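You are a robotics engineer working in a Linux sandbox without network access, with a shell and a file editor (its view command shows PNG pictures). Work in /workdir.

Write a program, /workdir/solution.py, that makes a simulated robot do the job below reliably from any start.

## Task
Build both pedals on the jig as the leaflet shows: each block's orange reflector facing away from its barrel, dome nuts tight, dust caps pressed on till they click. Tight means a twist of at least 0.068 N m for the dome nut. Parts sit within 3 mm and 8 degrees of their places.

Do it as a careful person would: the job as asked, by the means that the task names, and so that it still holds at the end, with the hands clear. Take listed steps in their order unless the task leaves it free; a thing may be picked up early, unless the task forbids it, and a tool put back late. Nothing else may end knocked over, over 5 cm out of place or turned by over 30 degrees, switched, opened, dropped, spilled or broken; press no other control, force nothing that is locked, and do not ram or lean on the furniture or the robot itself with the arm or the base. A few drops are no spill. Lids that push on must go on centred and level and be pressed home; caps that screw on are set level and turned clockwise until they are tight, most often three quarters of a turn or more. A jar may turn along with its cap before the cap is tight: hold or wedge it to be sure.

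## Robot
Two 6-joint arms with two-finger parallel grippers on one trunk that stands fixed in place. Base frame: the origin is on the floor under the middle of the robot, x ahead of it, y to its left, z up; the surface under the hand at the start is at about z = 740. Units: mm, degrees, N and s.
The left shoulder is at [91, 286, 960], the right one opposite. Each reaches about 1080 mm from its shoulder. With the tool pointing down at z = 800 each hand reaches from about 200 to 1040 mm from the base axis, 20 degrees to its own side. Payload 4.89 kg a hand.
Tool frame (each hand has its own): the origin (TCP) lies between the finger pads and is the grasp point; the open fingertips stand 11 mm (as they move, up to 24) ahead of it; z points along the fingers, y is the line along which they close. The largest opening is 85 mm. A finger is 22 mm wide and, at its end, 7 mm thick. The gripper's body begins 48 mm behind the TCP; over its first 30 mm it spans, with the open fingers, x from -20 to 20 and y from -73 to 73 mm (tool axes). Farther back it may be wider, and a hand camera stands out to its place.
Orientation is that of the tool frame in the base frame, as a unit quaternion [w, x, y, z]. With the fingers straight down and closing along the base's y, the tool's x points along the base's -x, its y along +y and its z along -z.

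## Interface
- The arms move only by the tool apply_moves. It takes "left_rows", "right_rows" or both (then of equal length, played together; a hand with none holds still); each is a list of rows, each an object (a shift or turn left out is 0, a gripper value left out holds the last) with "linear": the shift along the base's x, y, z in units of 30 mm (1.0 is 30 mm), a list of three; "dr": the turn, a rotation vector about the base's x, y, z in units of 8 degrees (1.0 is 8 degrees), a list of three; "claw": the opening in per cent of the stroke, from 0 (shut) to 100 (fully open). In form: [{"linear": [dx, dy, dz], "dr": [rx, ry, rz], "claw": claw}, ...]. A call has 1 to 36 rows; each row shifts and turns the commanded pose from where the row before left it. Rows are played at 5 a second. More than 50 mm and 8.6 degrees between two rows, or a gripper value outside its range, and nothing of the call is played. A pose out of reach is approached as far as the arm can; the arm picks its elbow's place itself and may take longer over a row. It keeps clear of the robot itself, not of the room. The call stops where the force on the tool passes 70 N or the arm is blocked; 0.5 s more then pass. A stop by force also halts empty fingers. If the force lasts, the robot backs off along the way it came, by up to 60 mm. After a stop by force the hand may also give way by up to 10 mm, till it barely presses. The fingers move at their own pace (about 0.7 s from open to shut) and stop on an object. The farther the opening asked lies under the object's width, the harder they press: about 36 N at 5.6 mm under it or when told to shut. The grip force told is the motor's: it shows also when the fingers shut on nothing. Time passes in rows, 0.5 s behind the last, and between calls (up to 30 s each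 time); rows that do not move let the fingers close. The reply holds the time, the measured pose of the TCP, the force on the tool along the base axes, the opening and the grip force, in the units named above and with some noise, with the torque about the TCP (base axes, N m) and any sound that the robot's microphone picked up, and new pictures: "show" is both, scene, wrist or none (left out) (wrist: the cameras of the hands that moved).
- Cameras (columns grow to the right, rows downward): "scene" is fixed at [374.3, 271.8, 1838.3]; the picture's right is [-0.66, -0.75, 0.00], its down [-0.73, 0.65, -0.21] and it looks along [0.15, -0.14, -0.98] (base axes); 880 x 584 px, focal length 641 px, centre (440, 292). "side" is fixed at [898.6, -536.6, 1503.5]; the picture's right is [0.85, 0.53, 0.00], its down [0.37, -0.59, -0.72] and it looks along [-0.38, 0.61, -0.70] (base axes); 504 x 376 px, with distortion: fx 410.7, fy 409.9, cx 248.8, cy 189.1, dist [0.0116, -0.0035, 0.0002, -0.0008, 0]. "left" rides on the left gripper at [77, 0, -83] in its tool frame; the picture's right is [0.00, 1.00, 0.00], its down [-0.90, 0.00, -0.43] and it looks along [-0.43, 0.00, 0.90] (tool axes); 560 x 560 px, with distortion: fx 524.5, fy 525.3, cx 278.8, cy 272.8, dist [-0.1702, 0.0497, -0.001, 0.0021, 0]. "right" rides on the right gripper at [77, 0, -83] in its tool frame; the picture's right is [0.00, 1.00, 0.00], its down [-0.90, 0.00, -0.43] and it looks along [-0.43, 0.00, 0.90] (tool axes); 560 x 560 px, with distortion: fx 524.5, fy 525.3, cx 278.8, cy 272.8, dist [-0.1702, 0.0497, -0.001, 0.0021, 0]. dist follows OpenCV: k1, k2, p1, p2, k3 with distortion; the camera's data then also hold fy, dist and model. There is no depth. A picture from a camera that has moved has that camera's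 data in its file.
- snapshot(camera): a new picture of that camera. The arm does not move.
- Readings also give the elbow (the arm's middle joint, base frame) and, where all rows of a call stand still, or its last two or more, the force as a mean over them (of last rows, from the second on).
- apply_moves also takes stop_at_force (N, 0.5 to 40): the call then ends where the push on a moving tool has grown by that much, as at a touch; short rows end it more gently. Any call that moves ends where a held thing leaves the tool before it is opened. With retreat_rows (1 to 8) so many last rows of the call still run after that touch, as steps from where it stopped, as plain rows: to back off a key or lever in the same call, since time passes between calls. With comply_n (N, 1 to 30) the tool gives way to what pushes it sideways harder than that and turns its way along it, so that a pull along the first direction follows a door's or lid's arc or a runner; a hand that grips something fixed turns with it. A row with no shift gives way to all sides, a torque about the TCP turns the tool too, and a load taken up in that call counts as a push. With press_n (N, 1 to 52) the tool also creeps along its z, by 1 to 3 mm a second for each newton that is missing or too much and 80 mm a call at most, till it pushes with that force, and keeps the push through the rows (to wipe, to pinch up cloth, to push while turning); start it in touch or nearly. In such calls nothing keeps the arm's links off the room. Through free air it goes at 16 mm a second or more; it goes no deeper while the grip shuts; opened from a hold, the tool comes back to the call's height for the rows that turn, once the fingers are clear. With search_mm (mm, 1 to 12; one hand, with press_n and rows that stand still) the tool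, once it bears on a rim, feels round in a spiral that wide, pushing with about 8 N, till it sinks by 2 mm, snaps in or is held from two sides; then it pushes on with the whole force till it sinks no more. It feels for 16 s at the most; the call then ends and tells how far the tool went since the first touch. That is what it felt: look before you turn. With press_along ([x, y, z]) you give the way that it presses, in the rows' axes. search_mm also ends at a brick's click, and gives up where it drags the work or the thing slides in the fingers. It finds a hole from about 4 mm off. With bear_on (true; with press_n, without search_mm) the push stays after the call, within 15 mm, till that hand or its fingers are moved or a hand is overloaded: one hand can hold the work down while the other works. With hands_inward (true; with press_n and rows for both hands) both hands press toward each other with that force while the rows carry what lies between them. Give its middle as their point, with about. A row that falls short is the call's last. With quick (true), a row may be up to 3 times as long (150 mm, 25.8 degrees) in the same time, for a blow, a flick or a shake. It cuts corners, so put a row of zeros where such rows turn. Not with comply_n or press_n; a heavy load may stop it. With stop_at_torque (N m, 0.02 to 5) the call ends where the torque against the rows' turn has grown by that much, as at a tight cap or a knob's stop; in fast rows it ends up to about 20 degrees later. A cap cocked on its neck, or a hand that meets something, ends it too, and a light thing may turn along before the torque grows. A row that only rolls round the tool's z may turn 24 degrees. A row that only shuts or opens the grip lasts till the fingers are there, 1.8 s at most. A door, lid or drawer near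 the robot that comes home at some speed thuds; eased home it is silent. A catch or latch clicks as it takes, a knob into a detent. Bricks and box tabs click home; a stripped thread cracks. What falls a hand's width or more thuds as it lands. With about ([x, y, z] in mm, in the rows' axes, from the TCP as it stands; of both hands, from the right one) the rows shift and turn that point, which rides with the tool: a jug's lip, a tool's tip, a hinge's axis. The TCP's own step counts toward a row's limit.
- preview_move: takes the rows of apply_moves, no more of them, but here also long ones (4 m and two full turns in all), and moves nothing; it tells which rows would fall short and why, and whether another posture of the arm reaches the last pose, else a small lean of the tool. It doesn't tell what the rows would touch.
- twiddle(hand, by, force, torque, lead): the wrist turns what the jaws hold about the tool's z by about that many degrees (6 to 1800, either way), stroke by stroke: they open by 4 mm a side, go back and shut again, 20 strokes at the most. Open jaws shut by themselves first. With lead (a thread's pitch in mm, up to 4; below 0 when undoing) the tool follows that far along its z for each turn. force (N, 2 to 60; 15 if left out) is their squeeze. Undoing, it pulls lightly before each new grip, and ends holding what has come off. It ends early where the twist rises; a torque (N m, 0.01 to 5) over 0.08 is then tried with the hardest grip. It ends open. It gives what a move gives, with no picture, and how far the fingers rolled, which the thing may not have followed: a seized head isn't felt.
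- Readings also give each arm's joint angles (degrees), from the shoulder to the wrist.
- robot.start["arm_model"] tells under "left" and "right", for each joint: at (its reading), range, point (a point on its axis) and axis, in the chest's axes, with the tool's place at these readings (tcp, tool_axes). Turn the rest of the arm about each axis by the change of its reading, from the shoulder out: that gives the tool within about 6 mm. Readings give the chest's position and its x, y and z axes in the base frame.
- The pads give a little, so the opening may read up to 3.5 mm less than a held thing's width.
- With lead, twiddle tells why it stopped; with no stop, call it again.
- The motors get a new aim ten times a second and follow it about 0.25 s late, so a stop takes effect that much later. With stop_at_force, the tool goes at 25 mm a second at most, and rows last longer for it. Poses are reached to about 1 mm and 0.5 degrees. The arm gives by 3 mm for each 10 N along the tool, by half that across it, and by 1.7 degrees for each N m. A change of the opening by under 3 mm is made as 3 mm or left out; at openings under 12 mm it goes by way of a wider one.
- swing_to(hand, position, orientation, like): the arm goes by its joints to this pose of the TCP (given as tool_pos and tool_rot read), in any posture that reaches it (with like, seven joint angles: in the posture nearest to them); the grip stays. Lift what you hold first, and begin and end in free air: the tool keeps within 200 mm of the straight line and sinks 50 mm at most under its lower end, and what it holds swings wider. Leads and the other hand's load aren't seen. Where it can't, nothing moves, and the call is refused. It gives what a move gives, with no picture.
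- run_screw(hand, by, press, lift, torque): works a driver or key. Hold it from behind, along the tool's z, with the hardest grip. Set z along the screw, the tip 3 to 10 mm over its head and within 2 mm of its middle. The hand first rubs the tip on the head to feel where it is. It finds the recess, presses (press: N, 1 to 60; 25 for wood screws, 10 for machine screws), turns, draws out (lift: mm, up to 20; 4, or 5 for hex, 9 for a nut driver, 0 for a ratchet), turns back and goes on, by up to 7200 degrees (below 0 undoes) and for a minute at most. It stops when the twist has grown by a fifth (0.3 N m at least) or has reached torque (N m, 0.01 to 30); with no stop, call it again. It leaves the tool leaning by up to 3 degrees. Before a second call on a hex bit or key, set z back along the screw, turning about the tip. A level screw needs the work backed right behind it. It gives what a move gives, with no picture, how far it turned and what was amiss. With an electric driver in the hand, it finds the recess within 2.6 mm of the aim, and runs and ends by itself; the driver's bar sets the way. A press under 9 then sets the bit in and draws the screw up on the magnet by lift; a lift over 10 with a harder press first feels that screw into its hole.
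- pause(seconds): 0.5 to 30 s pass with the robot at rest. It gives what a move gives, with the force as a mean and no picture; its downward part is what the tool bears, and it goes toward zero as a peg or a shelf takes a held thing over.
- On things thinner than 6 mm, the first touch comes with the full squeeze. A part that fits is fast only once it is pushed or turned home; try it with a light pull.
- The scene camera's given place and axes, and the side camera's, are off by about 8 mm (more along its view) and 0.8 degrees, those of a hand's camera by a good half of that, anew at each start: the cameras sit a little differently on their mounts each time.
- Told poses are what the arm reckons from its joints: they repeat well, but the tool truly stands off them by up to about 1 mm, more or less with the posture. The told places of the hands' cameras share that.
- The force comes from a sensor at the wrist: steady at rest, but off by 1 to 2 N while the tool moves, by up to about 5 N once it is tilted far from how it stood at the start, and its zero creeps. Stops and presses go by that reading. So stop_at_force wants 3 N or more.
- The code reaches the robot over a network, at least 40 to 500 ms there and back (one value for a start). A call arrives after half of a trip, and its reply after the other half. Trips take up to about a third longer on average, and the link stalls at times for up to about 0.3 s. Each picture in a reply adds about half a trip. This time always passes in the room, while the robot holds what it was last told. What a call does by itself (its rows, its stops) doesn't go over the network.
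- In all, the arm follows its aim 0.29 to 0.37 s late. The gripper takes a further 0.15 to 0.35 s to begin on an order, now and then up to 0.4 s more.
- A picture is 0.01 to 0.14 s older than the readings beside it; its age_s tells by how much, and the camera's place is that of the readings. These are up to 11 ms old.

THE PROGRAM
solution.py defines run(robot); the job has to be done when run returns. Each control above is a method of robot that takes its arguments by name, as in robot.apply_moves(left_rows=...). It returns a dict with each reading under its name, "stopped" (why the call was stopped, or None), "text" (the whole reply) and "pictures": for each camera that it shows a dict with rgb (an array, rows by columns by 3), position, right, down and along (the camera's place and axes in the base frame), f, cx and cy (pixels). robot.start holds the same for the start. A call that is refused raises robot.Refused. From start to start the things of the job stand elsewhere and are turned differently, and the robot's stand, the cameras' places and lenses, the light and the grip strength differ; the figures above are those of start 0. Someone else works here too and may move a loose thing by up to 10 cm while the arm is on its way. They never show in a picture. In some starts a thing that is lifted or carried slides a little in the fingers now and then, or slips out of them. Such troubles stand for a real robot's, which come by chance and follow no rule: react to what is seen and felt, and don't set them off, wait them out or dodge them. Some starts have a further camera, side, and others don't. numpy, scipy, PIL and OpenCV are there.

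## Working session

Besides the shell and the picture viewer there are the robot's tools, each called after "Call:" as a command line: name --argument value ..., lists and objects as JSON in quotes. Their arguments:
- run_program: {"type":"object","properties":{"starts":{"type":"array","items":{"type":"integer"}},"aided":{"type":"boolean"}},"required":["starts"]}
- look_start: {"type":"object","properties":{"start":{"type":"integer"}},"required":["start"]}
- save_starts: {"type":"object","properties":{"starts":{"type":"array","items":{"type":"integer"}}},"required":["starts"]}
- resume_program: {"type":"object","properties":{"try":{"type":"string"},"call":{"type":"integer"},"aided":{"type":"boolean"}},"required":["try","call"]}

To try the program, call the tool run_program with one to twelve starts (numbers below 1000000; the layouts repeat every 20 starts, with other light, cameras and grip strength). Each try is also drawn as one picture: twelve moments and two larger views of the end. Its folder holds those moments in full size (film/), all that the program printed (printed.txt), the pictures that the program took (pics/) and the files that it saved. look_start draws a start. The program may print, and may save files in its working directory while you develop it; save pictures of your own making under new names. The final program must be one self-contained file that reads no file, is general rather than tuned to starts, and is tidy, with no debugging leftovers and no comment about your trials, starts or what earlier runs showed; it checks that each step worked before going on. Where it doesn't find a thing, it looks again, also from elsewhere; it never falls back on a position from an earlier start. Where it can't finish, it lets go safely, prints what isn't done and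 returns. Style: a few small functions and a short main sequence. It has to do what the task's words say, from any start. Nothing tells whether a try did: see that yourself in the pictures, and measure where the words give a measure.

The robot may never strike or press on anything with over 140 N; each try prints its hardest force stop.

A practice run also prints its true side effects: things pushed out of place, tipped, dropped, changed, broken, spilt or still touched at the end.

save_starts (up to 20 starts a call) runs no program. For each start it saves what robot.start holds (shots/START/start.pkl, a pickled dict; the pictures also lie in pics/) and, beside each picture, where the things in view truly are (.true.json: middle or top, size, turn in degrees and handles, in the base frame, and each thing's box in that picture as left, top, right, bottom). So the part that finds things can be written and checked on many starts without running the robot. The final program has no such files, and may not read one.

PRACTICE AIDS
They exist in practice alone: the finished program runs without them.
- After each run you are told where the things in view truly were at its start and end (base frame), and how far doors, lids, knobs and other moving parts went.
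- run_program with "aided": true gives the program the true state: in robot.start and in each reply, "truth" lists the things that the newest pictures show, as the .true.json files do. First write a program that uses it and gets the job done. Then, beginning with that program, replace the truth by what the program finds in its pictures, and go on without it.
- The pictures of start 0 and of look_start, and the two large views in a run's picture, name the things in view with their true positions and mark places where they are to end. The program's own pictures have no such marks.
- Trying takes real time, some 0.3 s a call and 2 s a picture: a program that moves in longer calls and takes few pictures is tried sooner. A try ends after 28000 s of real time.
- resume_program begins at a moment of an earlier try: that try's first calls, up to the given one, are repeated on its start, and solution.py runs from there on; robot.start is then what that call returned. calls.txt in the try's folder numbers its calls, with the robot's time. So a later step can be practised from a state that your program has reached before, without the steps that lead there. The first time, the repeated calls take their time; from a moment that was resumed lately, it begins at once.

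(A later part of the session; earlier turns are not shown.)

View /workdir/dev/s197.png

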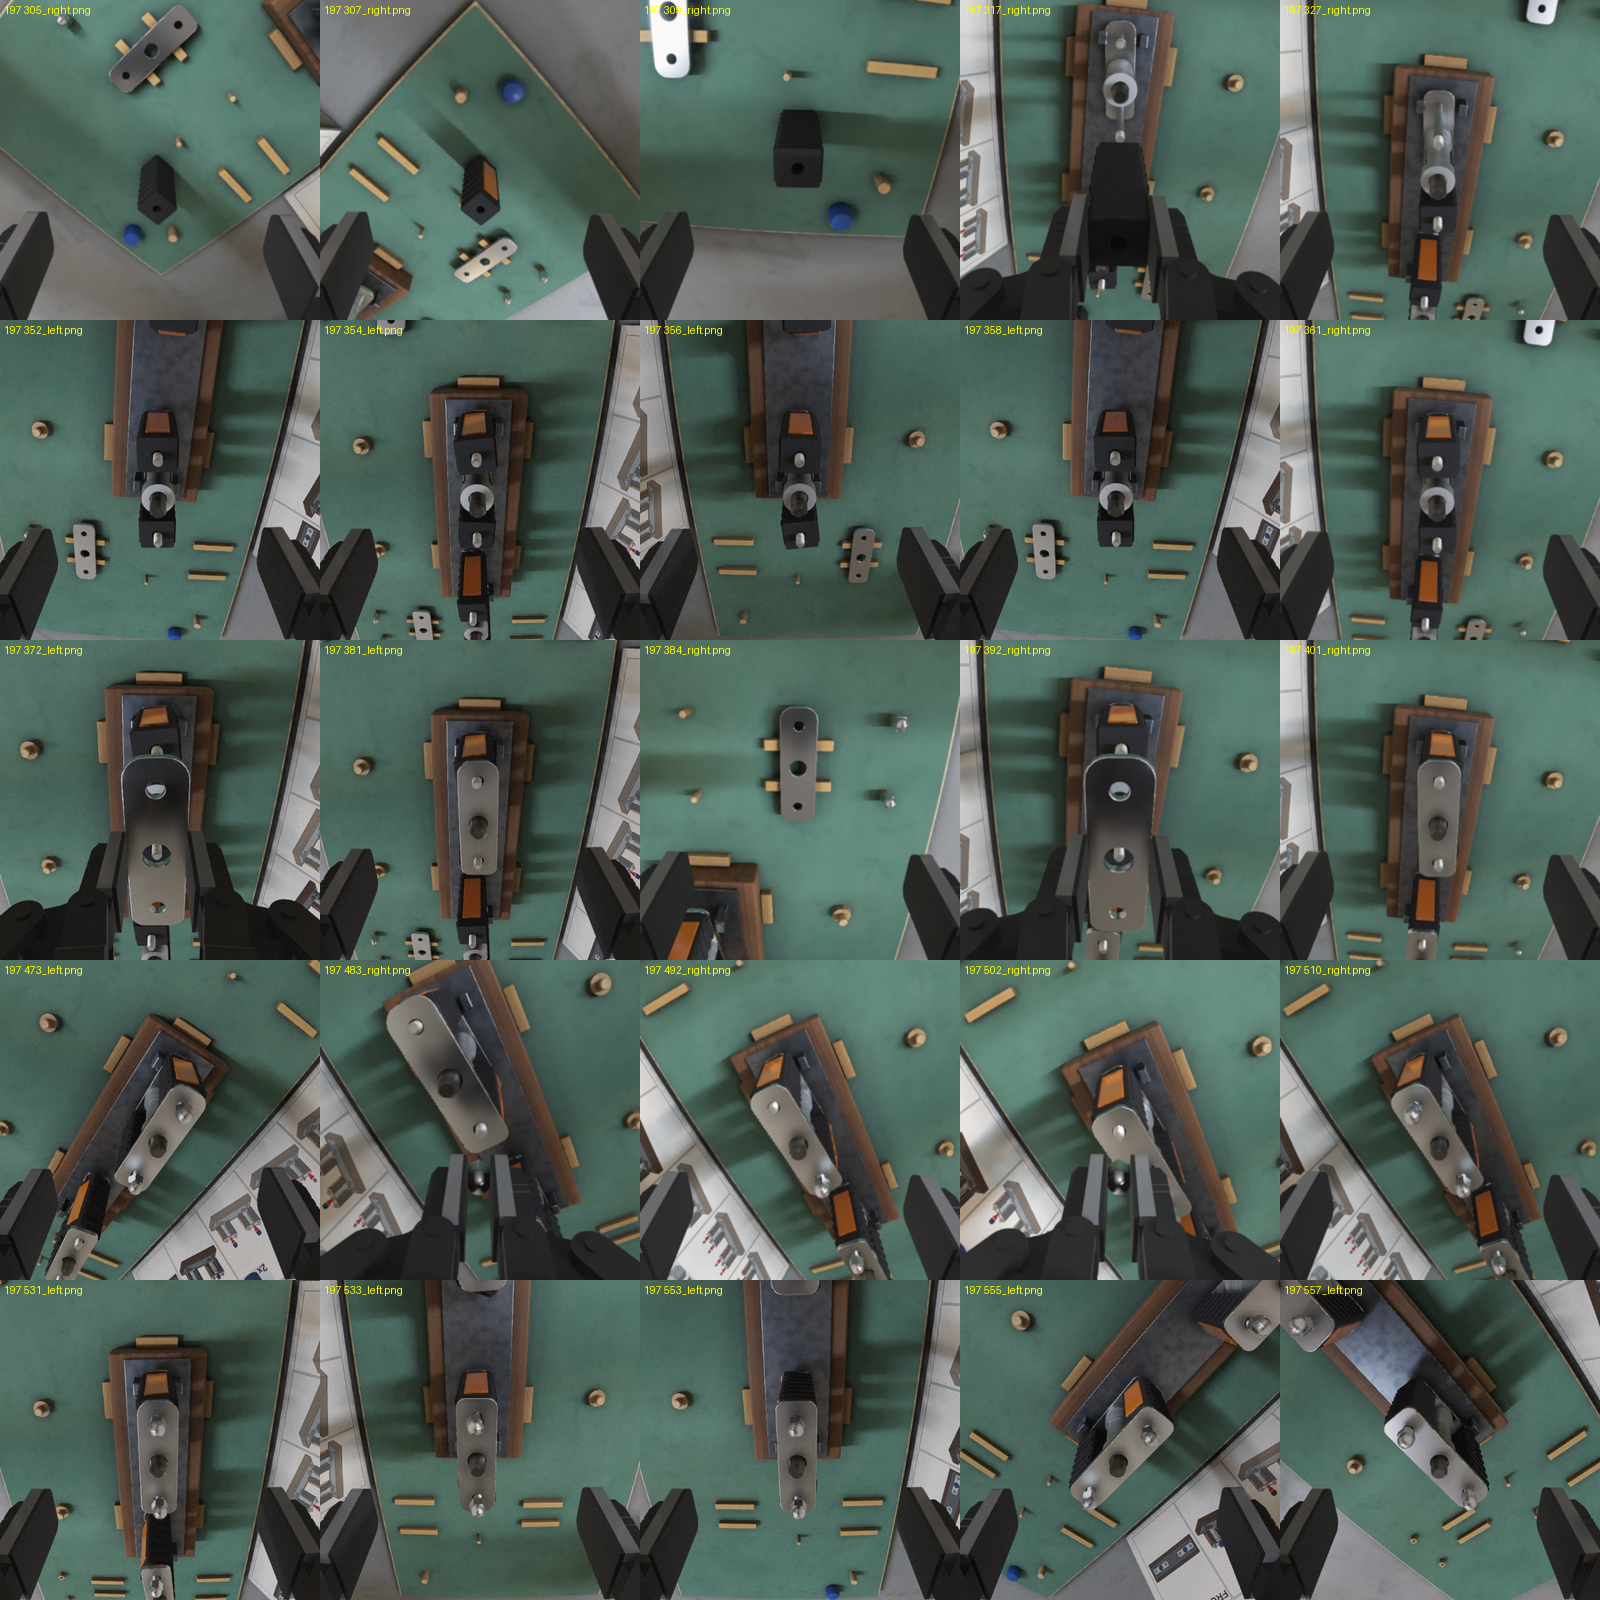

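View /workdir/dev/ends023.png

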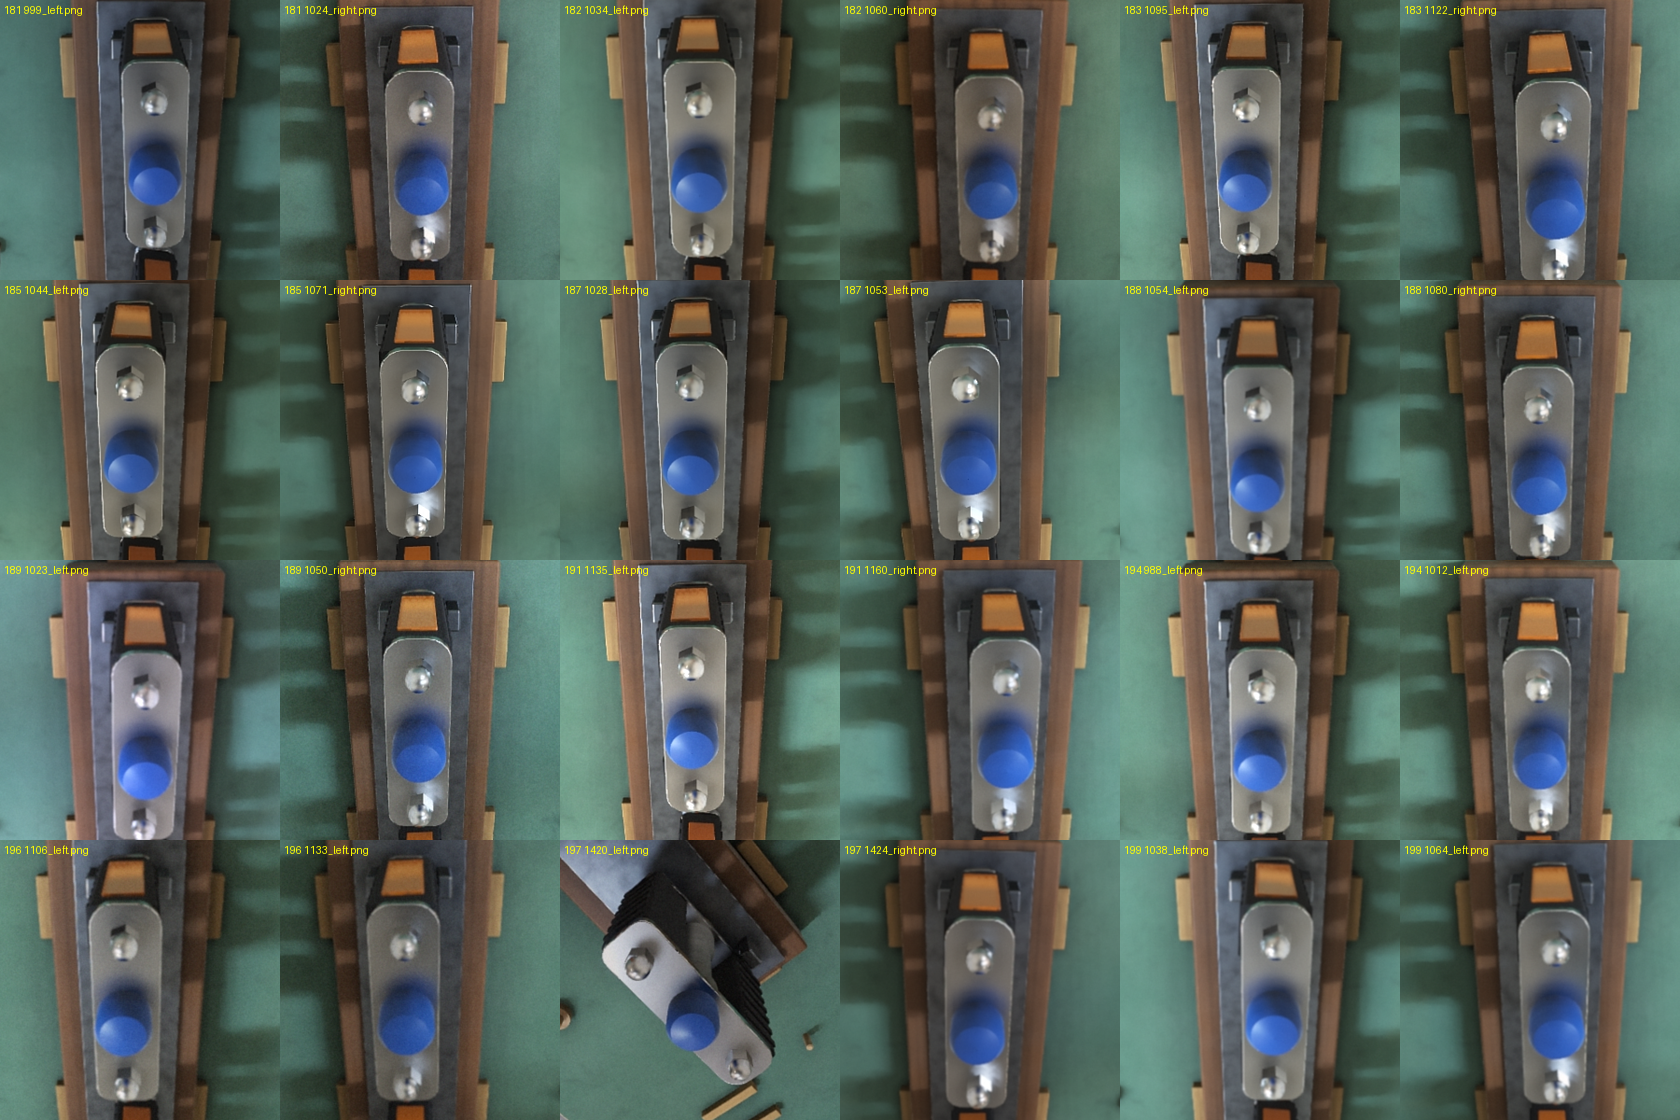

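```bash
cd /workdir; cmp solution.py runs/023_start199/solution.py && echo identical; grep -n -i "start [0-9]\|trial\|debug\|earlier run\|truth\|aided\|TODO\|open(" solution.py; grep -c "print(" solution.py; grep -c "left the tool" runs/023_*/printed.txt; grep -l "Not done" runs/023_*/printed.txt
```

```text
identical
2
runs/023_start181/printed.txt:0
runs/023_start182/printed.txt:0
runs/023_start183/printed.txt:0
runs/023_start185/printed.txt:2
runs/023_start187/printed.txt:1
runs/023_start188/printed.txt:0
runs/023_start189/printed.txt:0
runs/023_start191/printed.txt:1
runs/023_start194/printed.txt:0
runs/023_start196/printed.txt:0
runs/023_start197/printed.txt:1
runs/023_start199/printed.txt:1
runs/023_start197/printed.txt
```

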